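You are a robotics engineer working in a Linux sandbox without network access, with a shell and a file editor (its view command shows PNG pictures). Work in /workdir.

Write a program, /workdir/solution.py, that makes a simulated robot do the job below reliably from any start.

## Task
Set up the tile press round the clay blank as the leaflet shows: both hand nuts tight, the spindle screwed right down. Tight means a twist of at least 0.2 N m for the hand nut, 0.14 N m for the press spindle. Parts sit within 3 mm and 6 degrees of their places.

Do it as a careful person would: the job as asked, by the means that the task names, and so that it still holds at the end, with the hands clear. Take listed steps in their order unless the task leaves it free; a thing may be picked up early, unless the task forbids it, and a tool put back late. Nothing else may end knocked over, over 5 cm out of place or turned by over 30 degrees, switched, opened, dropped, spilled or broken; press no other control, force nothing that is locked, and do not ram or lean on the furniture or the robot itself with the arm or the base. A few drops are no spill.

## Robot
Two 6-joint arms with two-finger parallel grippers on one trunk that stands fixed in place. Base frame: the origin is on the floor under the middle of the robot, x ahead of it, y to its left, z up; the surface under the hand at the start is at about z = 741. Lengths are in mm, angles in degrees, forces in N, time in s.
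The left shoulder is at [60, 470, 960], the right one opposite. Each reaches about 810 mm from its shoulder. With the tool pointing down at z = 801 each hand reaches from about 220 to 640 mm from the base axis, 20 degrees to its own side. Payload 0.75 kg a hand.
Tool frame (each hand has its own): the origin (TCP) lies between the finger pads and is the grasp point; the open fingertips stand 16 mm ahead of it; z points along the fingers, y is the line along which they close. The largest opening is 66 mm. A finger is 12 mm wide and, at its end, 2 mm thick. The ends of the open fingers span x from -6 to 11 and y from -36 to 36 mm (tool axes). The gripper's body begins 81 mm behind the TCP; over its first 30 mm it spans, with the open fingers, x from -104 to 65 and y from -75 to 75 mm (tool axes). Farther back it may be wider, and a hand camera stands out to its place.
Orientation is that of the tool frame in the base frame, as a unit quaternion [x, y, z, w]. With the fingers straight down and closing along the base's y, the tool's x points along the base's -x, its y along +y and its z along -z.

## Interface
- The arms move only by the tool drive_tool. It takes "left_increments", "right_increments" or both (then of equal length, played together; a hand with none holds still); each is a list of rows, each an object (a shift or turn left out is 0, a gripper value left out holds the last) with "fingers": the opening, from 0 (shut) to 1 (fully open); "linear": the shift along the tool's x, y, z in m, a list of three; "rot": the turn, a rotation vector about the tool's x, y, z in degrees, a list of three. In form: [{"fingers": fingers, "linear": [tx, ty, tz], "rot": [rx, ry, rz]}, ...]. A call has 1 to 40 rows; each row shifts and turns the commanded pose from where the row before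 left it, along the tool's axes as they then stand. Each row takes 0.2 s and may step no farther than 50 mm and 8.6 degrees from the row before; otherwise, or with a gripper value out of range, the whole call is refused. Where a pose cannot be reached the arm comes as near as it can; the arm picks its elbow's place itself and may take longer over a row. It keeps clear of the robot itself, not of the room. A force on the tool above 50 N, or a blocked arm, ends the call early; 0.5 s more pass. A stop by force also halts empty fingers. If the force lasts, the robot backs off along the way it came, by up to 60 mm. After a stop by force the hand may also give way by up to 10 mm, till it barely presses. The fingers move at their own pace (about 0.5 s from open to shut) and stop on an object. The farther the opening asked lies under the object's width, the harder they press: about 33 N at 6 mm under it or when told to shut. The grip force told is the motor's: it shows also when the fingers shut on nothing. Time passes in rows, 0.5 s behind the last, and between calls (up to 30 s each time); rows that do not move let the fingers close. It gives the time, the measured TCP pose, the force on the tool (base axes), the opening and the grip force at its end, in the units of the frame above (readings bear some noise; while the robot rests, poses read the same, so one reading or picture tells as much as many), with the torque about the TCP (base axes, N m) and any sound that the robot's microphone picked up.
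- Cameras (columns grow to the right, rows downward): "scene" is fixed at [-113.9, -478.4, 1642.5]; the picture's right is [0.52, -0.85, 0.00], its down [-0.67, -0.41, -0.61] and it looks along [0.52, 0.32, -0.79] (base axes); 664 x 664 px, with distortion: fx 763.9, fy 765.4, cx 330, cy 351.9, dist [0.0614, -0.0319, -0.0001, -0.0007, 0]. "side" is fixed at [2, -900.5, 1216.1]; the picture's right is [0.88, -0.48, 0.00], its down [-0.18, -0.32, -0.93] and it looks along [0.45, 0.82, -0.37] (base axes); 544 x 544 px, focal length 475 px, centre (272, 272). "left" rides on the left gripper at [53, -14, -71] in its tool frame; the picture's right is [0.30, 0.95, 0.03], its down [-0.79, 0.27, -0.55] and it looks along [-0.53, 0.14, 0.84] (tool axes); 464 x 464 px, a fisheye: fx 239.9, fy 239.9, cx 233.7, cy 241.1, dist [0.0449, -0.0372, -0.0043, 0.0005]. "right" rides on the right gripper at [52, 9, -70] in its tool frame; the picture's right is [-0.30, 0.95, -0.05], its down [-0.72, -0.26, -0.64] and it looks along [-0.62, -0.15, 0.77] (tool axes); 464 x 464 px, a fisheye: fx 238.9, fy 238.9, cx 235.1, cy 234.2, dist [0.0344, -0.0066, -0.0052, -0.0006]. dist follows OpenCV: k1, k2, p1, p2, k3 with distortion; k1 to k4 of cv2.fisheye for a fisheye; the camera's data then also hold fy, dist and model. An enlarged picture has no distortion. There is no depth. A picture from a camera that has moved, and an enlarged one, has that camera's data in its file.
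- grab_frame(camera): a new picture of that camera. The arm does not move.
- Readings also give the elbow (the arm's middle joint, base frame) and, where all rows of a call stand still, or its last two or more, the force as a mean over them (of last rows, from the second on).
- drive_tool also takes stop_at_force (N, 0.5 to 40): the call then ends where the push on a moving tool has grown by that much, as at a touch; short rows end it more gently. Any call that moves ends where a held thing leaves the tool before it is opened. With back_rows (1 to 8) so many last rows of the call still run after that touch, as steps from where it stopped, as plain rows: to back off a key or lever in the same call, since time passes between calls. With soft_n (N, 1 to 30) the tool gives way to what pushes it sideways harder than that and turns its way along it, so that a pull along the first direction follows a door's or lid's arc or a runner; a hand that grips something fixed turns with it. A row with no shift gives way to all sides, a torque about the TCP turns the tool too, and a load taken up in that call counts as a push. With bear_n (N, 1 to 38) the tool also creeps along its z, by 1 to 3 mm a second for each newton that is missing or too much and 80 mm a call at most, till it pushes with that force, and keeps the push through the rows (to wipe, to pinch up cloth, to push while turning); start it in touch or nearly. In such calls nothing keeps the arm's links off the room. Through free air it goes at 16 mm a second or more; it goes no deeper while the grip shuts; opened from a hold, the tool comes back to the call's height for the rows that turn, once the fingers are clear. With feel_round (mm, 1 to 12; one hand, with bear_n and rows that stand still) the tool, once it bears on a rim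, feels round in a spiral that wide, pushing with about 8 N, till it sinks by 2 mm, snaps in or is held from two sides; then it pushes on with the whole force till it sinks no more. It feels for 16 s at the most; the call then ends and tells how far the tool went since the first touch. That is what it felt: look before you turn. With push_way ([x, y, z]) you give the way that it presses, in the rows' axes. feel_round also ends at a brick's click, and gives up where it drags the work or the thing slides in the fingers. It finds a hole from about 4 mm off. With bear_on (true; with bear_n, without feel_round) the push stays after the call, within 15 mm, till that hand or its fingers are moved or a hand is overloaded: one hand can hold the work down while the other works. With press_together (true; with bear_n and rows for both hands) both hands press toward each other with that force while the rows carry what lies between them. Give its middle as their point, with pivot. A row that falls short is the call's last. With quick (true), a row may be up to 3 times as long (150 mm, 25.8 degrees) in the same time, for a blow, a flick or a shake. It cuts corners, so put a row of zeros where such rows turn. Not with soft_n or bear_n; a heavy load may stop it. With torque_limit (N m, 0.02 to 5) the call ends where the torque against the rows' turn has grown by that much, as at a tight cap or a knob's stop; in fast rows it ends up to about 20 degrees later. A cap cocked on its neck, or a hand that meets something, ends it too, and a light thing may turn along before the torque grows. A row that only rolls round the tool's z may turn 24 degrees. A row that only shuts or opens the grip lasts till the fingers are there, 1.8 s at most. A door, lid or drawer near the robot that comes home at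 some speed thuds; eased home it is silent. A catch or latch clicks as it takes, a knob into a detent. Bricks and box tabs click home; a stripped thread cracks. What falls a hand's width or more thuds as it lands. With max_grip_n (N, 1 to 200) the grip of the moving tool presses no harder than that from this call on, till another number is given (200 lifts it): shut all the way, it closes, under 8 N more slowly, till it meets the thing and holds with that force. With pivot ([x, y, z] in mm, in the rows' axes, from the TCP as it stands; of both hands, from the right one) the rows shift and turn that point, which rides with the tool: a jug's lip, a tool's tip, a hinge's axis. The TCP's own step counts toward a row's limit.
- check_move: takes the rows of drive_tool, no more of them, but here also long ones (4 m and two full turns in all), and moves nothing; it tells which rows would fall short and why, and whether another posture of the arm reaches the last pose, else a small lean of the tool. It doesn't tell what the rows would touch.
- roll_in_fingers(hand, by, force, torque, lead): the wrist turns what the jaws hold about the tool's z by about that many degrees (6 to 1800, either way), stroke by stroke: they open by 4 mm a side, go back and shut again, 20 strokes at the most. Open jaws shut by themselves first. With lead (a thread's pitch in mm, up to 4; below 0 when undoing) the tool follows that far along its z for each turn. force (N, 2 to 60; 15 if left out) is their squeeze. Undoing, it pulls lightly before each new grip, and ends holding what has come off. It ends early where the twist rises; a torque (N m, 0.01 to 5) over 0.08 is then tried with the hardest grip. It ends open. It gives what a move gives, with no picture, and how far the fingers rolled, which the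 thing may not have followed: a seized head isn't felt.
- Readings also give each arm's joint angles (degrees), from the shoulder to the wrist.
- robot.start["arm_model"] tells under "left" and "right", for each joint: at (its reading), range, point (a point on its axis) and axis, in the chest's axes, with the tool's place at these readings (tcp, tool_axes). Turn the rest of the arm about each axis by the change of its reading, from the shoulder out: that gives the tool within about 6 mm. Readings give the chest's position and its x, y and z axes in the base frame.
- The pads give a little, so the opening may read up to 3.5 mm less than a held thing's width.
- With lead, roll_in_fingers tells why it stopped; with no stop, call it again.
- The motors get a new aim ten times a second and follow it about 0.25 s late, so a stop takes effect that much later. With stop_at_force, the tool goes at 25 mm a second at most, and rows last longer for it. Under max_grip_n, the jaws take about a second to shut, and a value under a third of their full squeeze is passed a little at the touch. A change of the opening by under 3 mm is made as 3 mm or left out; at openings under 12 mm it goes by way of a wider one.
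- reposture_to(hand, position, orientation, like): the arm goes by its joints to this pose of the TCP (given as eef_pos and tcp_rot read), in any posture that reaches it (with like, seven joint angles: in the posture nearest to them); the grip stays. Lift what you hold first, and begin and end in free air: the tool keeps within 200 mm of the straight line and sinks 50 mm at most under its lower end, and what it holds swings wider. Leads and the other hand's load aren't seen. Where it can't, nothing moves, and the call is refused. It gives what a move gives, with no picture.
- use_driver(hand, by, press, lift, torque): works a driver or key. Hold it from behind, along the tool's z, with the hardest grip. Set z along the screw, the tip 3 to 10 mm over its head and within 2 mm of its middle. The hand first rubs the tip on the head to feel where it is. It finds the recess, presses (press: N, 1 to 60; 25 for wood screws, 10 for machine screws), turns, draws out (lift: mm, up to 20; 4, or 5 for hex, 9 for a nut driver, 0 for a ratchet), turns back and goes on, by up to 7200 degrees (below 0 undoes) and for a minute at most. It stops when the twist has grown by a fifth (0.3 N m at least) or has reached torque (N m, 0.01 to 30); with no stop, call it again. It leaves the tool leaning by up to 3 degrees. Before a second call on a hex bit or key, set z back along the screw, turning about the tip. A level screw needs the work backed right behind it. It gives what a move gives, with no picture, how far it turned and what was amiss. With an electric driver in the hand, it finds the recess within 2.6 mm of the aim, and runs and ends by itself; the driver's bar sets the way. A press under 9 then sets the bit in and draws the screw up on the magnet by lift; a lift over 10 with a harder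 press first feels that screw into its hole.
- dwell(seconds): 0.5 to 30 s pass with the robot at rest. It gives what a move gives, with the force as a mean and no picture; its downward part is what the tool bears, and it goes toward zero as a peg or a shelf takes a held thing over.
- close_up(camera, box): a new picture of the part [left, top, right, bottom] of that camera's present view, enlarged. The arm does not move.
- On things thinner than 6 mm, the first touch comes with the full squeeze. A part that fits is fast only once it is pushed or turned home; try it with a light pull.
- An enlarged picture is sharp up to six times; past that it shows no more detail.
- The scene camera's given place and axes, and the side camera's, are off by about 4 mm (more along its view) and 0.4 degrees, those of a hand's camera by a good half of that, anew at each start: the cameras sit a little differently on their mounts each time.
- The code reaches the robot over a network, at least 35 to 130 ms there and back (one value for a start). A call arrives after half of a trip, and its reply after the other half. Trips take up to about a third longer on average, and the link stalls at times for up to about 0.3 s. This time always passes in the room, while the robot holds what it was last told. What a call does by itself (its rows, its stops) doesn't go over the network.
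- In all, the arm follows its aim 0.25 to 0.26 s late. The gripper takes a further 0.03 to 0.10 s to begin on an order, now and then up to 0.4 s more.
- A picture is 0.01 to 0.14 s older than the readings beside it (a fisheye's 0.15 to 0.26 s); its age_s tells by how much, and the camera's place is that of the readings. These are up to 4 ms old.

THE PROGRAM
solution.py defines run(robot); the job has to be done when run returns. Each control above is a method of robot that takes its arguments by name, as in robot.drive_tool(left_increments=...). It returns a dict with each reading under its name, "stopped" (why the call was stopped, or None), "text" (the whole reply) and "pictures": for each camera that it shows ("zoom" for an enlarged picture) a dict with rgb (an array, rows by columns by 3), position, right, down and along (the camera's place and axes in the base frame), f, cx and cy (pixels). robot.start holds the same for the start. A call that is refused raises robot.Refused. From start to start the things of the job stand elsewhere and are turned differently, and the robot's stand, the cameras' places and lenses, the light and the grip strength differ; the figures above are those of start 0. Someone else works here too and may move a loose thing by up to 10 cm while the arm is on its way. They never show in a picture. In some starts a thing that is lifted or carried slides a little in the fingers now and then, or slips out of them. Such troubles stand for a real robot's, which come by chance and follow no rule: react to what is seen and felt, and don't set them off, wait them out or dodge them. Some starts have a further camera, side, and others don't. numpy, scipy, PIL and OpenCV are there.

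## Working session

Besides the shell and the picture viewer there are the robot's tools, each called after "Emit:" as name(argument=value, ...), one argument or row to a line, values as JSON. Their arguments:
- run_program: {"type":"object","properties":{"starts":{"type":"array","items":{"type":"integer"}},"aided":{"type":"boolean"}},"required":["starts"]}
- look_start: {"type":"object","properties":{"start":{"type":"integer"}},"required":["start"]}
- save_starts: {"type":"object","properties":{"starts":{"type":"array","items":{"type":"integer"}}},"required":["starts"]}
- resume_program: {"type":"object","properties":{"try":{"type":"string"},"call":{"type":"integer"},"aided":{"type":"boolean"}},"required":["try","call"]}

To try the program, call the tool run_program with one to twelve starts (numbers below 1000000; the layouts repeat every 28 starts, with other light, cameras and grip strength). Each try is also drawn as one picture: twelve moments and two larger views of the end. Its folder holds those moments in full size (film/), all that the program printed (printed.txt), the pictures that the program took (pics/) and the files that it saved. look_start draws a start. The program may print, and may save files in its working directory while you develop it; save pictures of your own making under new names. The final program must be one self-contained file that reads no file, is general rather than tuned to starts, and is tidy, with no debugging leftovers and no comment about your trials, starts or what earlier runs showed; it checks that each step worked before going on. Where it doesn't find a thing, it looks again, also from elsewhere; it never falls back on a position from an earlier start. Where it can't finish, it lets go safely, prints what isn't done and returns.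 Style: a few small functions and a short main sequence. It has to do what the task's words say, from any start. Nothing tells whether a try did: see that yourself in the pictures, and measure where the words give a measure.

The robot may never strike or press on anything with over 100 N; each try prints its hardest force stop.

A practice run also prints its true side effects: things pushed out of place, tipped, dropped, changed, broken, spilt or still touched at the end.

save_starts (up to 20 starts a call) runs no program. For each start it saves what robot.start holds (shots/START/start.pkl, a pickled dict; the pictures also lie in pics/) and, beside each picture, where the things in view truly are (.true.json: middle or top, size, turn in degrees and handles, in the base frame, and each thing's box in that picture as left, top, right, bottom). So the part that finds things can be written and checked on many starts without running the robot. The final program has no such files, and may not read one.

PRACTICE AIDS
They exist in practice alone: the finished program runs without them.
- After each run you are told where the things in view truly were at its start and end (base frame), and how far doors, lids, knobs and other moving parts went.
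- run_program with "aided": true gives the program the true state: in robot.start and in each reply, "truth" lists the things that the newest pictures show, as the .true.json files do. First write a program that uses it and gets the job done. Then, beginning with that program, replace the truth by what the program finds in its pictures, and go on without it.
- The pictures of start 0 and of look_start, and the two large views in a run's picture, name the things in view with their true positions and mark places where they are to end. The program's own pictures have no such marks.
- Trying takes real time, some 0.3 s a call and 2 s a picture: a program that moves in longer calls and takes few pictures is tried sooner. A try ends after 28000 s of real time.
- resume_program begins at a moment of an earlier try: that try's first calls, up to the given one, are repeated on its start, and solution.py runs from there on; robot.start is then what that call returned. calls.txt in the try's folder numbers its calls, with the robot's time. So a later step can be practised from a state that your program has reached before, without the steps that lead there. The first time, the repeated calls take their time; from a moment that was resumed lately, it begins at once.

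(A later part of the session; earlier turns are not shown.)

```bash
cd /workdir && cat src/45_parts.py src/50_calibrate.py src/60_detect.py
```

```text
# ---------------------------------------------------------------- the parts (sizes at a scale of 1)

HOLES, POSTS = (-38.0, 38.0), (-75.0, 75.0)
PLATE_TOP, POST_TOP, STUD_TOP, PIN_FOOT, PIN_LENGTH = 20.3, 96.0, 124.5, 7.5, 46.0
PINS_IN_HOLDER = box((-20, 20), [0], [4.5])
PETALS = [((ring(1, corners=12) * [7.3, 3.6] + [12, 0]) @ turn(Z * angle)[:2, :2], 13) for angle in range(0, 360, 45)]
LOBES = ring(1, corners=48) * (24.3 - 1.2 * np.cos((np.arange(48)[:, None] + 0.5) * np.pi / 3))
SHAFT = [(ring(3, corners=16), 0, 3), (ring(5.5, corners=24), 3, 44.2), (ring(9.8), 44.2, 47.5), (ring(6.7), 47.5, 64)]
SHAPES = {
    "base": ([(rect(200, 100), 0, PLATE_TOP)] + [(ring(9, x), PLATE_TOP, POST_TOP) for x in POSTS]
             + [(ring(4, x, 16), POST_TOP, STUD_TOP) for x in POSTS], [(ring(4.2, x), PLATE_TOP) for x in HOLES]),
    "crossbar": ([(rect(190, 32), 0, 15.3), (ring(12), 15.3, 19)], [(ring(6.4), 19)] + [(ring(4.7, x), 15.3) for x in POSTS]),
    "punch": ([(rect(45.2, 45.2), 0, 9.6), (ring(11), 9.6, 28)],),
    "mould": ([(rect(100, 56), 0, 20)], [(rect(46.8, 46.8), 20)] + [(ring(4.65, x), 20) for x in HOLES],
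              [(rect(27, 56, x), 0, 20) for x in (-36.5, 36.5)] + [(rect(46, 5, 0, y), 0, 20) for y in (-25.5, 25.5)]),
    "pin holder": ([(rect(80, 44), 0, 20)], [(ring(5.2, x), 20) for x in (-20, 20)]),
    "clay": ([(rect(43, 43), 0, 11)],),
    "spindle holder": ([(rect(70, 70), 0, 40)],),
    "die": ([(rect(100, 56), 0, 9), (rect(45, 45), 9, 13)], PETALS + [(ring(4.65, x), 9) for x in HOLES]),
    "spindle": (SHAFT + [(LOBES, 64, 79)], (), SHAFT + [(ring(24.5, corners=8), 64, 79)]),
    "nut": ([(ring(9), 0, 2.5), (ring(15, corners=8), 2.5, 16)], [(ring(4.35), 16)]),
    "pin": ([(ring(3.2, corners=16), 0, 1.2), (ring(4), 0.7, 45.3), (ring(3.2, corners=16), 44.8, PIN_LENGTH)],),
}
# Against the table's colour, as logarithms: brightness, red less green, green less blue; then their spreads.
TEAL, WOOD = ((-0.75, -0.35, -0.1), (0.35, 0.15, 0.2)), ((-0.5, 0.19, 0.3), (0.3, 0.1, 0.2))
BLACK, STEEL = ((-1.4, 0, -0.04), (0.5, 0.12, 0.15)), ((-0.6, 0, -0.03), (0.35, 0.1, 0.12))
COLOURS = {"base": TEAL, "crossbar": TEAL, "pin holder": WOOD, "spindle holder": WOOD, "nut": BLACK, "spindle": BLACK,
           "punch": ((-1, 0.92, 0.1), (0.4, 0.28, 0.5)), "clay": ((-0.5, 0.42, 0.15), (0.3, 0.16, 0.25)), "pin": STEEL,
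           "die": ((-0.05, 0.03, 0.07), (0.25, 0.08, 0.1)), "mould": ((-0.35, 0, -0.05), (0.25, 0.08, 0.12))}
# The ways in which a part may lie, as turns about its y axis; the usual one comes first.
RESTS = {"spindle": (73,), "spindle holder": (0, 90), "pin": (90,)}
# How many ways round its z axis a part looks the same.
FOLDS = {"clay": 4, "punch": 4, "spindle holder": 4, "nut": 8, "spindle": 8, "pin": 12}
# Where the fingertips take a part: x and z on it, the spot on the fingers (x, z), its width, the ways round, and
# whether that grip is firm enough to put the part into the press.
ROUND, BOTH_WAYS, CROSSWISE = range(0, 360, 15), (0, 180), (90, 270)
GRIPS = {"pin": [(0, 31, (0, -2), 8, ROUND[::2], True)], "clay": [(0, 6, (0, 0), 43, ROUND[::6], True)],
         "punch": [(0, 18, (0, -3), 22, ROUND, True)], "crossbar": [(0, 6, (0, 0), 32, BOTH_WAYS, True)],
         "die": [(0, 3.5, (x, 0), 56, BOTH_WAYS, True) for x in (0, 8)] + [(0, 9.3, (0, 0), 45, CROSSWISE, False)],
         "mould": [(0, 10, (x, 0), 56, BOTH_WAYS, True) for x in (0, 8)] + [(x, 10, (0, 0), 27, CROSSWISE, False) for x in (-36.5, 36.5)],
         "nut": [(0, 7, (-3.5, 0), 27.7, ROUND[::3], True)], "base": [(x, 54, (0, -22), 18, ROUND, False) for x in POSTS],
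         "spindle": [(0, 71, (-2, -3), 48, ROUND[::3], True), (0, 34, (0, -4), 11, ROUND, False)]}
SQUEEZE = {"clay": 4.0}


class Part:
    """A thing on the table. Once it is in the press, place is its pose in the base's frame."""

    def __init__(self, kind, scale, frame=None):
        self.kind, self.scale, self.frame, self.place, self.known_grasps = kind, scale, frame, None, None
        self.shape = Shape(scale, *SHAPES[kind])
        self.alone = [(self.shape, np.eye(4))]
        self.twins = [spin(angle) for angle in range(0, 360, 360 // FOLDS.get(kind, 2))]
        self.rests = [self.lying(spin(angle, Y)) for angle in RESTS.get(kind, (0,))]

    def lying(self, axes):
        """The pose with these axes that has the middle over the origin and the lowest point at height 0."""
        return shift(*-apply(axes, self.shape.middle)[:2], -apply(axes, self.shape.points)[:, 2].min()) @ axes

    @property
    def middle(self):
        return apply(self.frame, self.shape.middle)

    @property
    def points(self):
        return apply(self.frame, self.shape.points)

    @property
    def solids(self):
        return placed(self.shape.solids, self.frame)

    def grasps(self, arm):
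        """The tool's poses, in the part's frame, in which the hand can take it; the width and firmness of each."""
        if self.known_grasps is None:
            found, attitudes = [], np.array([np.eye(4)] + [rest @ twin for rest in self.rests for twin in self.twins])
            for x, z, spot, width, yaws, firm in GRIPS[self.kind]:
                hand, pinch = arm.hand_points(width * self.scale + 9), TIP @ shift(spot[0], 0, spot[1])
                for yaw, lean in product(yaws, range(-180, 180, 5)):
                    corner = Z * 4.8 * abs(np.sin(np.radians(lean))) * (spot[1] == 0)
                    frame = pose(self.scale * (X * x + Z * z) + corner) @ spin(yaw) @ spin(lean, Y) @ DOWN @ inv(pinch)
                    if (attitudes @ frame)[:, 2, 2].min() < -0.45:
                        room = distance(apply(frame, hand), self.shape.solids)
                        found += [(frame, width * self.scale, firm)] * all(room > 0.04 * (TIP[2, 3] - hand[:, 2]))
            self.known_grasps = [np.array(column) for column in zip(*found)]
        return self.known_grasps


# ---------------------------------------------------------------- calibration

NOMINAL_TABLE = 741.0
FINGERTIPS = box((0, 10), (-40, 40), (-10, 20))
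FINGER_EDGES = [((-0.43, -0.16, 16.07), (-22.46, 5.91, -46.05)), ((-0.43, -0.16, 16.07), (9.23, 0, 16.67)),
                ((9.23, 0, 16.67), (23.57, 8.07, -58.96)), ((8.94, 1.78, 16.76), (15.84, 15.89, -16.5))]


class OpenFingers:
    """The edges of the open fingers, to be fitted like a shape."""

    def __init__(self, opening):
        self.solids = []
        self.edges = np.vstack([edge_samples(*((np.array(ends) + Y * opening / 2) * [1, side, 1]), Z, Z)
                                for ends in FINGER_EDGES for side in (1, -1)])

    def visible(self, frame, eye, blockers):
        return apply(frame, self.edges[:, :3]), self.edges[:, 3:6] @ frame[:3, :3].T, self.edges[:, 13]


def calibrate_camera(view):
    """Finds where the camera truly sits on its hand, from the fingers in its picture."""
    fingers, shifts = OpenFingers(view.opening), box(np.arange(-7, 7.1, 0.7), np.arange(-7, 7.1, 0.7), range(-10, 11))
    rough = slide([view], fingers, [view.tool], shifts @ view.tool[:3, :3].T)
    found, score = fit([view], [(fingers, np.eye(4))], rough, [2, 2, 2, 0.02, 0.02, 0.02], 1.5)
    if score > 0.4:
        view.arm.bracket = pose(gap(inv(found) @ view.frame, view.arm.mount)[:3]) @ view.arm.bracket
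    return score > 0.4


def ground_grid(low, high, step, z):
    xs, ys = np.meshgrid(np.arange(low[0], high[0], step), np.arange(low[1], high[1], step), indexing="ij")
    return np.stack([xs, ys, np.full(xs.shape, float(z))], -1)


def landmarks(view):
    """Distinct spots on the table: where they seem to lie, their rays in the camera's axes and their looks."""
    low = np.maximum(view.eye[:2] - 380, (180, -520))
    grid = ground_grid(low, np.minimum(view.eye[:2] + 380, (900, 700)), 1, NOMINAL_TABLE + 8)
    rgb, seen = view.colours(grid)
    grey = np.log(rgb.mean(2, dtype=np.float32) + 20)
    grey = np.clip(150 + 190 * np.arcsinh(4 * (grey - cv2.blur(grey, (71, 71)))) / 3, 0, 255).astype(np.uint8)
    seen = cv2.erode((seen & (unit(view.eye - grid)[..., 2] > 0.6)).astype(np.uint8), np.ones((13, 13)))
    spots, looks = cv2.SIFT_create(1200, contrastThreshold=0.025).detectAndCompute(grey, seen)
    places = at_height(np.reshape([spot.pt[::-1] for spot in spots], (-1, 2)) + low - 0.25, grid[0, 0, 2])
    return places, unit(places - view.eye) @ view.frame[:3, :3], np.array([spot.angle for spot in spots]), looks


def shared_rays(first, second):
    """The rays of the landmarks that two views share."""
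    (places, rays, angles, looks), (other_places, other_rays, other_angles, other_looks) = first, second
    if min(len(places), len(other_places)) < 8:
        return np.zeros((0, 6))
    unlike = cdist(looks, other_looks)
    unlike[(cdist(places, other_places) > 120) | (np.cos(np.radians(angles[:, None] - other_angles)) < 0.9)] = 999
    ranked = np.sort(unlike, 1)
    mine = np.flatnonzero((ranked[:, 0] < 0.85 * ranked[:, 1]) & (ranked[:, 0] < 330))
    theirs = unlike.argmin(1)[mine]
    if len(mine) < 8:
        return np.zeros((0, 6))
    agree = cv2.estimateAffine2D(places[mine, :2], other_places[theirs, :2], ransacReprojThreshold=7)[1].ravel() > 0
    return np.c_[rays[mine], other_rays[theirs]][agree & (agree.sum() >= 7)]


def ray_meetings(frames, pairs, rays):
    """By how much each pair of rays misses, and where they come nearest."""
    eyes = frames[pairs, :3, 3]
    a, b = (np.einsum("nij,nj->ni", frames[pairs[:, k], :3, :3], rays[:, 3 * k:3 * k + 3]) for k in (0, 1))
    normal, baseline = np.cross(a, b), eyes[:, 1] - eyes[:, 0]
    depth = (np.cross(baseline, b) * normal).sum(1) / (normal ** 2).sum(1)
    return (baseline * unit(normal)).sum(1), eyes[:, 0] + a * depth[:, None]


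def calibrate_arms(arms, views):
    """Trims the joints' offsets till the views agree. Gives the table's rough height."""
    for view in views:
        view.frame = view.arm.tool(view.joints) @ view.arm.mount
    marks = [landmarks(view) for view in views]
    shared = {(i, j): shared_rays(marks[i], marks[j]) for i in range(len(views)) for j in range(i)
              if norm(views[i].eye - views[j].eye) > 40}
    pairs, rays = np.array([pair for pair in shared for _ in shared[pair]]), np.vstack(list(shared.values()))
    if len(rays) < 60:
        raise Trouble("the cameras show too little to calibrate the arms by")

    def frames(trims):
        for arm, trim in zip(arms, trims.reshape(2, -1)):
            arm.trim = trim
        return np.array([view.arm.tool(view.joints) @ view.arm.mount for view in views])

    trims, stiffness = np.zeros(24), np.diag(1 / np.tile([2] * 6 + [2] * 3 + [0.25] * 3, 2) ** 2)
    for scale in (20, 10, 6, 4, 2, 1.5, 1, 1, 1):
        miss, places = ray_meetings(frames(trims), pairs, rays)
        rates = np.array([ray_meetings(frames(trims + step), pairs, rays)[0] - miss for step in np.eye(24) / 1e3]) * 1e3
        weighted = rates * 0.25 / (scale ** 2 + miss ** 2)
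        trims = trims - np.linalg.solve(weighted @ rates.T + stiffness, weighted @ miss + stiffness @ trims)
    for view, frame in zip(views, frames(trims)):
        view.frame = frame
    DEBUG.update(miss=miss, pairs=pairs)  #DEV
    levels = NOMINAL_TABLE + np.arange(-16, 16.1, 0.5)
    return levels[np.exp(-((places[abs(miss) < 1.5, 2:] - levels) / 2.5) ** 2).sum(0).argmax()]


# ---------------------------------------------------------------- finding things

CORNER, FAR_CORNER, CELL = np.array([140.0, -620.0]), np.array([860.0, 680.0]), 2.0
GROUND = ground_grid(CORNER, FAR_CORNER, CELL, 0)
FLAT_SLACK = (10, 10, 1.5, 0.3, 0.3, 10)


def cells(points):
    """The index into a map of the ground for each point."""
    index = ((points[..., :2] - CORNER) / CELL + 0.5).astype(np.int32)
    return np.clip(index[..., 0], 0, GROUND.shape[0] - 1), np.clip(index[..., 1], 0, GROUND.shape[1] - 1)


def footprint(points):
    corners = cv2.convexHull(np.stack(cells(points)[::-1], -1))
    return cv2.fillConvexPoly(np.zeros(GROUND.shape[:2], np.uint8), corners, 1) > 0


def grown(area, margin):
    disc = cv2.getStructuringElement(cv2.MORPH_ELLIPSE, (2 * int(margin / CELL) + 1,) * 2)
    return cv2.dilate(area.astype(np.float32), disc).astype(area.dtype)


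def top_view(views, z):
    """The views joined into one from above, sharp at this height, in colours relative to the table's."""
    grid, total, weights = GROUND + Z * z, np.full(GROUND.shape, -5e-7), 1e-7
    for view in views:
        rgb, seen = view.colours(grid)
        colours, steep = np.log(rgb + np.float32(8)), unit(view.eye - grid)[..., 2]
        below = colours[seen & (steep > 0.65) & (abs(grid[..., 0] - 450) < 200) & (abs(grid[..., 1] - 80) < 420)]
        if len(below) > 500:
            table = np.median(below[below[:, 2] >= np.median(below[:, 2])], 0)
            weight = (steep ** 12 * cv2.blur(np.float32(~grown(~seen, 10)), (7, 7)))[..., None]
            total, weights = total + (colours - table) * weight, weights + weight
    return np.float32(total / weights @ np.array([[1 / 3, 1, 0], [1 / 3, -1, 1], [1 / 3, 0, -1]]))


def edge_maps(top):
    """For eight directions of an edge, how clearly the top view shows one."""
    down, across = (cv2.Sobel(top, cv2.CV_32F, *way) / 8 for way in ((0, 1), (1, 0)))
    for angle in np.radians(np.arange(8, dtype=np.float32) * 22.5):
        c, s = np.cos(angle), np.sin(angle)
        strength = np.maximum(norm(across * c - down * s, axis=2) - norm(down * c + across * s, axis=2), 0)
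        yield cv2.blur(cv2.dilate(strength ** 2 / (strength ** 2 + 0.025 ** 2), np.ones((3, 3))), (3, 3))


def pattern_mean(maps, offsets):
    """For each cell, the mean of the maps' values, each taken at its offset from that cell."""
    total = np.zeros(GROUND.shape[:2], np.float32)
    for values, offset in zip(maps, offsets):
        total += np.roll(values, -np.round(offset[:2] / CELL).astype(int), (0, 1))
    return total / len(offsets)


def proposals(part, rest, views, table, allowed):
    """The poses at which the part, lying this way, best matches the top view, each with its match in colour."""
    level = np.median(part.shape.visible(rest, Z * 1e4)[0][:, 2])
    top, (colour, spread) = top_view(views, table + level), COLOURS[part.kind]
    edges, alike = list(edge_maps(top)), np.float32(np.exp(-0.5 * (((top - colour) / spread) ** 2).sum(2)))
    bulk = skin(max(part.shape.pieces, key=lambda piece: ConvexHull(piece).volume), 6)
    inner = apply(rest, 0.75 * bulk + 0.25 * bulk.mean(0))[::len(bulk) // 30 + 1]
    angles = np.arange(0, 360 / len(part.twins) if tilt(rest) < 1 else 360, min(10, 700 / np.ptp(part.shape.points)))
    scores, hues = [], []
    for angle in angles:
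        points, ways, _ = part.shape.visible(spin(angle) @ rest, Z * 1e4)
        use = np.flatnonzero((abs(ways[:, 2]) < 0.7) & (abs(points[:, 2] - level) < 25))
        use = use[::len(use) // 90 + 1]
        outline = pattern_mean([edges[round(heading(way) / 22.5) % 8] for way in ways[use]], points[use])
        hues.append(pattern_mean(repeat(alike), apply(spin(angle), inner)))
        scores.append(hues[-1] * outline ** 2 * allowed)
    scores = np.array(scores)
    for _ in range(4 if tilt(rest) < 1 else 12):
        k, *cell = np.unravel_index(scores.argmax(), scores.shape)
        yield pose(GROUND[tuple(cell)] + Z * table) @ spin(angles[k]) @ rest, hues[k][tuple(cell)]
        similar = np.cos(np.radians(angles - angles[k])) > (-2 if tilt(rest) < 1 else 0.9)
        scores[similar[:, None, None] & (norm(GROUND - GROUND[tuple(cell)], axis=2) < 16)] = 0


def facing(views, point, count=4):
    """The views that show this point best."""
    seen = [v for v in views if v.contains(v.project(point), 25)[0] and not hidden(point[None], v.eye, v.fingers(), -3)[0]]
    return sorted(seen, key=lambda view: norm(view.eye - point))[:count]


def settle_on_table(part, views, frame, reach, blockers=()):
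    """The pose of a part that lies on the table within reach of this pose, and the share of its edges found."""
    centre, steps = pose(apply(frame, part.shape.middle)), np.linspace(-reach, reach, 19)
    turned = [centre @ spin(k * 120 / np.ptp(part.shape.points)) @ inv(centre) @ frame for k in range(-2, 3)]
    frame = slide(views, part.shape, turned, box(steps, steps, [0]), blockers)
    return fit(views, part.alone, frame, FLAT_SLACK, 3, blockers)


def table_area(top):
    """Where the table is: within the long straight edges at which the darker floor ends."""
    area, slope = np.ones(GROUND.shape[:2], bool), np.stack(np.gradient(cv2.blur(top[..., 0], (3, 3))), -1)
    for inward in (0, 90):
        rises = []
        for angle in np.arange(inward - 20, inward + 20, 0.5):
            normal = turn(Z * angle)[:, 0]
            depth = np.int32((GROUND @ normal + 1200) / CELL)
            rise = np.bincount(depth.ravel(), (np.clip(slope @ normal[:2], -0.1, 0.1) * np.clip(2 * top[..., 0] + 2.2, 0, 1)).ravel())
            rises.append((rise.max(), depth > rise.argmax()))
        rise, inside = max(rises, key=lambda found: found[0])
        DEBUG[inward] = rise  #DEV
        area &= inside | (rise < 4)
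    return area


def detect(part, rests, views, table, allowed, others=()):
    """The part's likeliest pose within the allowed area, and how sure it is."""
    blockers, best = [solid for other in others for solid in other.solids], (None, 0.0)
    for other in others:
        allowed = allowed & ~footprint(other.points)
    for rest in rests:
        for frame, hue in proposals(part, rest, views, table, allowed):
            near = facing(views, apply(frame, part.shape.middle))
            if near:
                frame, score = settle_on_table(part, near, frame, 9, blockers)
                DEBUG.setdefault("cand", []).append((part.kind, frame, score, hue))  #DEV
                best = max(best, (frame, score * min(1.0, 2 * hue)), key=lambda found: found[1])
    return best


def measure_scale(parts, views):
    """The parts' true scale and the table's height, from where the parts seem to be in each view."""
    sights = []
    for part in parts:
        found = [(*fit([view], part.alone, part.frame, (20, 20, 20, 0.3, 0.3, 3), 8), view.eye) for view in views]
        found = sorted(found, key=lambda item: -item[1] / norm(item[2] - part.middle))[:6]
        sights.append([(eye, frame[:3, 3] - eye) for frame, _, eye in found])
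    eyes, rays = np.moveaxis(sights, 2, 0)
    ratios = np.arange(0.9, 1.1, 0.001)
    places = eyes + ratios[:, None, None, None] * rays
    best = norm(places - np.median(places, 2, keepdims=True), axis=3).sum((1, 2)).argmin()
    DEBUG["scale"] = places[best][0], 0  #DEV
    return parts[0].scale * ratios[best], np.median(places[best, ..., 2])
```

```bash
cd /workdir && cat src/70_bench.py src/75_plan.py src/80_handle.py
```

```text
# ---------------------------------------------------------------- the workbench

# Where the left hand looks from: place, turn about the upright, lean about x and y. The right hand mirrors it.
LOOKOUTS = [(330, 300, 990, 0, 0, 0), (520, 320, 990, 40, 0, -12), (500, 200, 960, -150, 0, 0), (520, 40, 980, -70, -18, -18),
            (400, 90, 940, -90, 0, 0), (300, 40, 980, 30, -15, 12), (400, 200, 930, 100, 10, -18)]
LOOSE = ["base", "crossbar", "punch", "mould", "pin holder", "clay", "spindle holder", "die", "nut", "nut", "spindle"]
SURE = 0.38


def lookouts(arm, twist=0):
    for x, y, z, yaw, roll, pitch in LOOKOUTS:
        yield pose((x, y * arm.sign, z), turn((roll * arm.sign, pitch, 0))) @ spin(yaw * arm.sign + twist) @ DOWN


def around(points, margin):
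    return (points[::5, None] + box(*[(-margin, margin)] * 2, [0])).reshape(-1, 3)


class Bench:
    """All that is known of the table and the things on it."""

    def __init__(self, robot):
        self.robot, self.arms = robot, [Arm(robot, side) for side in ("left", "right")]
        self.parts, self.table, self.scale, self.chance = [], NOMINAL_TABLE, 0.96, np.random.default_rng(0)
        self.area, self.clutter = np.ones(GROUND.shape[:2], bool), np.full(GROUND.shape[:2], 135, np.float32)

    def all(self, kind):
        return [part for part in self.parts if part.kind == kind]

    @property
    def base(self):
        return self.parts[0]

    def heights(self, skip=()):
        """A map of how high things stand over the table."""
        result = self.clutter.copy()
        for part in self.parts:
            for piece in part.shape.pieces if part not in skip else []:
                corners = apply(part.frame, piece)
                result = np.maximum(result, footprint(corners) * np.float32(corners[:, 2].max() - self.table))
        return result

    def solids(self, skip=()):
        return [solid for part in self.parts if part not in skip for solid in part.solids]

    def travel(self, arm, goal):
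        """Takes the hand and its load up, across over all that is in the way, and down to the goal."""
        other = self.arms[arm is self.arms[0]]
        if norm(gap(goal, arm.rest_pose())) > 1 and norm(gap(other.rest_pose(), other.tool())[:3]) > 40:
            self.travel(other, other.rest_pose())
        points = arm.hand_points(float(arm.value("opening")))
        if arm.load:
            points = np.r_[points, apply(arm.hold, arm.load.shape.points)]
        start, goal = arm.tool(), arm.within_reach(goal)
        route, heights = arm.route(start, goal), grown(self.heights([arm.load]), 24) + self.table + 20
        levels = np.array([f[2, 3] + (heights[cells(apply(f, points))] - apply(f, points)[:, 2]).max() for f in route])
        levels[[0, -1]] = np.maximum(levels[[0, -1]], (start[2, 3], goal[2, 3]))
        steps = np.maximum(abs(np.subtract.outer(*[np.arange(len(route))] * 2)) - 1, 0)
        levels = (levels - 16 * steps).max(1)
        levels = np.minimum(np.maximum.accumulate(levels), np.maximum.accumulate(levels[::-1])[::-1])
        route = [shift(z=z - frame[2, 3]) @ frame for z, frame in zip(levels, route)]
        arm.go(straight(start, route[0], 22) + route[1:] + straight(route[-1], goal, 18))

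    def tour(self, twist=0):
        """Pictures of the whole table from both hands."""
        views = []
        for arm in self.arms:
            for frame in lookouts(arm, twist):
                if arm.leeway(frame) > 0:
                    self.travel(arm, frame)
                    views.append(arm.look())
                    arm.calibrated = arm.calibrated or calibrate_camera(arm.look(apply(arm.tool(), FINGERTIPS)))
        DEBUG.get("tour", lambda v: None)(views)  #DEV
        return views

    def survey(self):
        """Calibrates the arms and finds all things, with further tours till all are found."""
        views = []
        for twist in (0, 60, -60):
            views += self.tour(twist)
            self.table = calibrate_arms(self.arms, views)
            top = top_view(views, self.table)
            self.area = table_area(top)
            for _ in range(2):
                self.scale, self.table = measure_scale(self.find_all(LOOSE[:2], views, 0), views)
            found = self.find_all(LOOSE, views, SURE)
            if sum(part.kind != "spindle holder" for part in found) == len(LOOSE) - 1:
                return self.take_stock(found, top)
        raise Trouble("not all parts of the press were found")

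    def find_all(self, kinds, views, least):
        found = []
        for kind in kinds:
            part = Part(kind, self.scale)
            part.frame, score = detect(part, part.rests, views, self.table, grown(self.area, 14), found)
            log("found", kind, score)  #DEV
            found += [part] * bool(score > least)
        return found

    def take_stock(self, found, top):
        """Notes the parts, the pins in their holder, and whatever else lies on the table."""
        self.parts = found
        holder = self.all("pin holder")[0]
        self.parts += [Part("pin", self.scale, holder.frame @ pose(self.scale * place)) for place in PINS_IN_HOLDER]
        strange = self.area & ((abs(top[..., 1:]).max(2) > 0.16) | (top[..., 0] < -1.0))
        for part in self.parts:
            strange &= ~grown(footprint(part.points), 22)
        strange = ~grown(~grown(~grown(~strange, 8), 60), 50)
        self.clutter = np.float32(50 * strange)

    def group(self, part):
        """The parts that are fitted to a picture as one with this one, the leading one first."""
        if part is self.base or part.place is not None:
            return [self.base] + [other for other in self.parts if other.place is not None]
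        holder = self.all("pin holder")[0]
        rack = [holder] + [pin for pin in self.all("pin") if norm(pin.middle - holder.middle) < 30 and tilt(pin.frame) < 15
                           and all(pin is not arm.load for arm in self.arms)]
        return rack if part in rack else [part]

    def locate(self, view, part, reach=12):
        """Brings the pose of a part on the table, and of those that go with it, up to date. Tells how sure it is."""
        group = self.group(part)
        if view.arm.load:
            view.arm.load.frame = view.tool @ view.arm.hold
        lead, blockers = group[0], self.solids(group)
        members = [(other.shape, inv(lead.frame) @ other.frame) for other in group]
        frame = settle_on_table(lead, [view], lead.frame, reach, blockers)[0] if reach else lead.frame
        frame, score = fit([view], members, levelled(frame), (10, 10, 3, 0.3, 0.3, 10), 2.5, blockers)
        log("locate", part.kind, score, gap(frame, lead.frame))  #DEV
        snap("locate " + part.kind, view, (members, frame, blockers))  #DEV
        if score > SURE:
            for other, (_, local) in zip(group, members):
                other.frame = frame @ local
        return score

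    def overlook(self, point):
        """Two pictures of the surroundings of a point, from the nearer hand."""
        arm, views = self.arms[bool(point[1] < 0)], []
        arm.grip(WIDE_OPEN)
        for side in (-1, 1):
            axes = spin(heading(point - arm.shoulder) + 40 * side) @ spin(8, Y) @ DOWN
            self.travel(arm, pose((point[0], point[1], self.table + 190)) @ axes @ shift(45))
            views.append(arm.look())
        return views

    def search(self, part):
        """Finds a part again that is not where it was thought to be: first nearby, then on the whole table."""
        group, views = self.group(part), self.overlook(part.middle)
        lead, others = group[0], [other for other in self.parts if other not in group]
        for radius in (150, 2000):
            views += self.tour() if radius > 150 else []
            allowed = grown(self.area, 14) & (norm((GROUND - lead.middle)[..., :2], axis=2) < radius)
            frame, score = detect(lead, lead.rests, views, self.table, allowed, others)
            log("search", lead.kind, radius, score)  #DEV
            if score > SURE:
                snap("search", views[0], (lead.alone, frame, []))  #DEV
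                change = min((frame @ twin for twin in lead.twins), key=lambda f: norm(gap(f, lead.frame)[3:])) @ inv(lead.frame)
                for other in group:
                    other.frame = change @ other.frame
                return
        raise Lost(f"the {part.kind} is nowhere to be seen")


# ---------------------------------------------------------------- choosing grasps

NEVER, PER_MOVE, BACK_OF_TABLE = 1e3, 0.7, 600
SPOTS = box(range(230, 580, 15), range(-330, 480, 15), [0])


def opening_for(width):
    return min(WIDE_OPEN, width + 12)


def leaning(tools):
    return np.degrees(np.arccos(np.clip(-tools[..., 2, 2], -1, 1)))


def pose_costs(bench, arm, tools, opening, maps):
    """How awkward each of these tool poses is, from lean, reach and room round the hand; NEVER where it can't be."""
    costs, lean = np.full(len(tools), NEVER), leaning(tools)
    use = np.flatnonzero(lean < 63)
    leeway = np.minimum(arm.leeway(tools[use]), arm.leeway(shift(z=25) @ tools[use])) if len(use) else use
    use, leeway = use[leeway > 3], leeway[leeway > 3]
    hand = np.float32(arm.hand_points(opening))
    slack = np.float32(bench.table + 0.05 * (TIP[2, 3] - hand[:, 2]) - 1)
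    for first in range(0, len(use), 500):
        batch = use[first:first + 500]
        points = hand @ np.float32(tools[batch, :3, :3]).transpose(0, 2, 1) + np.float32(tools[batch, None, :3, 3])
        hits = (points[..., 2:] - slack[:, None] < maps[cells(points)]).any(1)
        costs[batch] = hits @ [NEVER, 1.0, 0.3, 0.1] + (lean[batch] / 60) ** 2
    costs[use] += 0.5 * np.clip(1 - leeway / 22, 0, 1)
    return costs


def grasp_costs(bench, part, frames):
    """For each pose of the part, each arm and each grasp, how awkward it is to take or leave it there."""
    (grasps, widths, firm), heights = part.grasps(bench.arms[0]), bench.heights([part])
    maps = np.stack([grown(heights, margin) for margin in (2, 4, 8, 12)], -1)
    costs = np.zeros((len(frames), 2, len(grasps)))
    for (k, arm), width in product(enumerate(bench.arms), set(widths)):
        tools = (np.array(frames)[:, None] @ grasps[widths == width]).reshape(-1, 4, 4)
        costs[:, k, widths == width] = pose_costs(bench, arm, tools, opening_for(width), maps).reshape(len(frames), -1)
    return costs + 0.3 * ~firm


def clearance(free):
    """A map of how far each free cell is from the nearest that is not."""
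    return cv2.distanceTransform(free.astype(np.uint8), cv2.DIST_L2, 5) * CELL


def free_poses(bench, part, count, avoid):
    """A spread of poses in which the part could be laid on the table, the more the nearer to the robot's middle."""
    room = clearance(bench.area & (bench.heights([part]) == 0) & (GROUND[..., 0] < BACK_OF_TABLE) & ~avoid)
    flat, found = part.lying(pose(axes=part.frame[:3, :3])), []
    for yaw in range(0, 360, 15):
        points = apply(spin(yaw) @ flat, part.shape.points)
        points = np.r_[points[ConvexHull(points[:, :2]).vertices], points[::10]]
        found += [(*spot[:2], yaw, gap_left) for spot, gap_left in zip(SPOTS, room[cells(SPOTS[:, None] + points)].min(1)) if gap_left > 12]
    found = np.reshape(found, (-1, 4))
    appeal = np.minimum(found[:, 3], 35) / (1 + (found[:, 1] / 150) ** 2)
    chosen = found[np.argsort(bench.chance.exponential(size=len(found)) / appeal)[:count]]
    return [shift(x, y, bench.table) @ spin(yaw) @ flat for x, y, yaw, _ in chosen]


def next_move(bench, part, goals, goal_costs, avoid=np.False_):
    """The first move (arm, grasp's number, pose, whether that's a goal) on the easiest way of the part to any goal.
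    The part is laid down on the way where that lets a hand take it better."""
    now = grasp_costs(bench, part, [part.frame])
    frames, costs = list(goals), goal_costs
    for count in (100, 400):
        if (now + costs).min() > (1.3 if count == 100 else 4):
            stops = free_poses(bench, part, count, avoid)
            at_stops, onward = grasp_costs(bench, part, stops), goal_costs.min(0)
            for _ in range(2):
                via = at_stops + (at_stops + onward).min((1, 2), keepdims=True) + PER_MOVE
                onward = np.minimum(onward, via.min(0))
            frames, costs = frames + stops, np.concatenate([costs, via])
    k, arm, grasp = np.unravel_index((now + costs).argmin(), costs.shape)
    log("plan", part.kind, (now + costs).min(), "now", now[0, arm, grasp], "direct", (now + goal_costs).min(), "arm", arm, "goal" if k < len(goals) else "via", frames[k][:3, 3],  #DEV
        "lean", leaning(part.frame @ part.known_grasps[0][grasp]), leaning(frames[k] @ part.known_grasps[0][grasp]), "w", part.known_grasps[1][grasp])  #DEV
    if (now + costs).min() >= NEVER:
        raise Trouble(f"no hand can bring the {part.kind} to its place")
    return bench.arms[arm], grasp, frames[k], k < len(goals)


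# ---------------------------------------------------------------- taking and leaving things

def reach_for(bench, arm, part, grasp, opening):
    """Brings the open fingers round a part, watching it on the way."""
    arm.grip(opening)
    before = part.frame
    bench.travel(arm, shift(z=part.points[:, 2].max() - apply(part.frame @ grasp, TIP[:3, 3])[2] + 35) @ part.frame @ grasp)
    if bench.locate(arm.look(), part) < SURE or norm(gap(part.frame, before)) > 14:
        raise Trouble(f"the {part.kind} is not where it was")
    for height, tolerance in ((part.points[:, 2].max() - apply(part.frame @ grasp, TIP[:3, 3])[2] + 8, 3.0), (0, 1.5)):
        arm.lower(shift(z=height) @ part.frame @ grasp, tolerance)
        if bench.locate(arm.look(), part, 0) < 0.75 * SURE:
            raise Trouble(f"the {part.kind} has been moved")


def pick(bench, arm, part, number):
    """Takes a part with the grasp of that number, and lifts it clear."""
    grasp, width, _ = (column[number] for column in part.grasps(arm))
    reach_for(bench, arm, part, grasp, opening_for(width))
    log("pick", part.kind, "off", gap(part.frame @ grasp, arm.tool()))  #DEV
    hold = inv(arm.tool()) @ part.frame
    opening = arm.grip(0, SQUEEZE.get(part.kind, 200))
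    log("gripped", opening, width, arm.value("finger_force"))  #DEV
    if not -4.5 < opening - width < 3:
        raise Trouble(f"the fingers did not get hold of the {part.kind}")
    arm.load, arm.hold = part, shift(y=-(hold @ grasp @ TIP)[1, 3]) @ hold
    arm.line(shift(z=32) @ arm.tool(), 5)
    check_hold(arm)


def check_hold(arm):
    """Measures how the load sits in the fingers. It is taken to have slid only where the picture says so clearly."""
    part = arm.load
    view = arm.look(None if np.ptp(part.shape.points) > 85 else around(apply(arm.tool() @ arm.hold, part.shape.points), 18))
    start, axes, steps = view.tool @ arm.hold, view.tool[:3, :3], np.linspace(-7, 7, 21)
    frame, score = fit([view], part.alone, start, (0.7, 0.4, 0.3, 0.5, 0.5, 1.5), 1.2, axes=axes)
    turned = [view.tool @ TIP @ spin(angle, Y) @ inv(TIP) @ arm.hold for angle in range(-16, 17, 4)]
    slid = [fit([view], part.alone, slide([view], part.shape, [guess], box(steps, [0], steps) @ axes.T), (5, 0.5, 5, 1, 8, 2), 1.5, axes=axes)
            for guess in turned]
    other, other_score = max(slid, key=lambda found: found[1])
    log("hold", part.kind, score, gap(inv(view.tool) @ frame, arm.hold), other_score, gap(inv(view.tool) @ other, arm.hold))  #DEV
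    snap("hold " + part.kind, view, (part.alone, frame, []), *[(part.alone, other, [])] * bool(other_score > score + 0.1))  #DEV
    if other_score > score + 0.1:
        frame, score = other, other_score
    if score < 0.5 * SURE:
        raise Trouble(f"the {part.kind} has slipped in the fingers")
    arm.hold, part.frame = inv(view.tool) @ frame, frame


def let_go(arm, rise=45):
    """Opens the fingers a little and draws them up."""
    if arm.load:
        arm.load.frame, arm.load = arm.tool() @ arm.hold, None
    arm.grip(float(arm.value("opening")) + 13)
    arm.line(shift(z=rise) @ arm.tool(), 8)


def put(bench, arm, frame):
    """Lays the load on the table."""
    part = arm.load
    bench.travel(arm, shift(z=25) @ frame @ inv(arm.hold))
    check_hold(arm)
    arm.lower(shift(z=9) @ frame @ inv(arm.hold), 5.0)
    arm.line(shift(z=-3) @ frame @ inv(arm.hold), 4)
    let_go(arm)
    if bench.locate(arm.look(), part) < SURE:
        raise Trouble(f"the {part.kind} did not stay where it was laid")


# ---------------------------------------------------------------- putting parts into the press

def in_press(bench, arm):
    """The load's pose in the base's frame."""
    return inv(bench.base.frame) @ arm.tool() @ arm.hold


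def insert(bench, arm, place, depth):
    """Brings the load down to its place in the press, through a fit that begins depth above it."""
    def goal(height):
        return bench.base.frame @ shift(z=height) @ place @ inv(arm.hold)

    bench.travel(arm, goal(depth + 25))
    for _ in range(4):
        check_hold(arm)
        if bench.locate(arm.look(), bench.base) < 0.75 * SURE:
            raise Trouble("the press is not where it was")
        arm.lower(goal(depth + 6), 1.1)
        log("lined", depth, gap(in_press(bench, arm), place), arm.value("ft_force"))  #DEV
        if arm.load.kind == "clay":
            return arm.line(goal(1), 4)
        arm.bear(6, feel_round=4)
        miss = gap(in_press(bench, arm), place)
        log("felt", miss, arm.value("ft_force"), DEBUG["said"](arm))  #DEV
        if miss[2] < min(3.5, 0.6 * depth) and norm(miss[:2]) < 5:
            return
        arm.line(shift(z=depth + 25 - miss[2]) @ arm.tool(), 5)
    raise Trouble(f"the {arm.load.kind} does not go in")


def take_knob(bench, arm, part, grasp):
    """Sets the open fingers round a nut or knob on its thread, with the wrist wound back as far as it goes."""
    def spare(frame):
        return (arm.solve(frame)[5] - LOW_STOP[5] - 8) % 360

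    grasp = min((twin @ grasp for twin in part.twins), key=lambda way: spare(part.frame @ way))
    arm.roll(arm.solve(part.frame @ grasp)[5] - arm.joints()[5])
    view = arm.look()
    bench.locate(view, bench.base, 0)
    frame, score = fit([view], part.alone, part.frame, (2, 2, 3, 0.3, 0.3, 15), 3)
    log("knob", score, gap(frame, part.frame), "z", (inv(bench.base.frame) @ frame)[2, 3] / bench.scale, "hand", gap(arm.tool(), frame @ grasp))  #DEV
    snap("knob", view, (part.alone, frame, []))  #DEV
    if norm(gap(frame @ grasp, arm.tool())[:3] * [1, 1, 0.7]) > 2:
        arm.lower(frame @ grasp, 1.8)


def screw(bench, arm, pitch, seat, torque):
    """Turns the load, which sits on the start of its thread, down to the height of its seat, and tightens it."""
    part, width = arm.load, float(arm.value("opening"))
    grasp = shift(z=GRIPS[part.kind][0][1] * part.scale) @ DOWN @ shift(-0.5, 0, -TIP[2, 3])
    arm.load = None
    for _ in range(25):
        arm.grip(0, 14)
        before = arm.joints()[5]
        free = arm.roll(HIGH_STOP[5] - 8 - before, torque_limit=0.6 * torque)
        turned = arm.joints()[5] - before
        log("stroke", turned, arm.value("wrist_torque"), arm.value("ft_force"), arm.value("opening"), DEBUG["said"](arm))  #DEV
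        if not free:
            arm.grip(0)
            free = arm.roll(min(60, HIGH_STOP[5] - arm.joints()[5]), 3, torque_limit=1.5 * torque)
            log("tighten", arm.joints()[5] - before - turned, arm.value("wrist_torque"), arm.value("ft_force"), arm.value("opening"), DEBUG["said"](arm))  #DEV
            turned = arm.joints()[5] - before
        part.place = shift(z=max(-pitch * turned / 360, seat - part.place[2, 3])) @ part.place @ spin(-turned)
        part.frame = bench.base.frame @ part.place
        arm.grip(width + 15)
        DEBUG["truth"](bench, arm, part.kind)  #DEV
        if not free:
            return arm.line(shift(z=45) @ arm.tool(), 8)
        take_knob(bench, arm, part, grasp)
    raise Trouble(f"the {part.kind} does not get tight")
```

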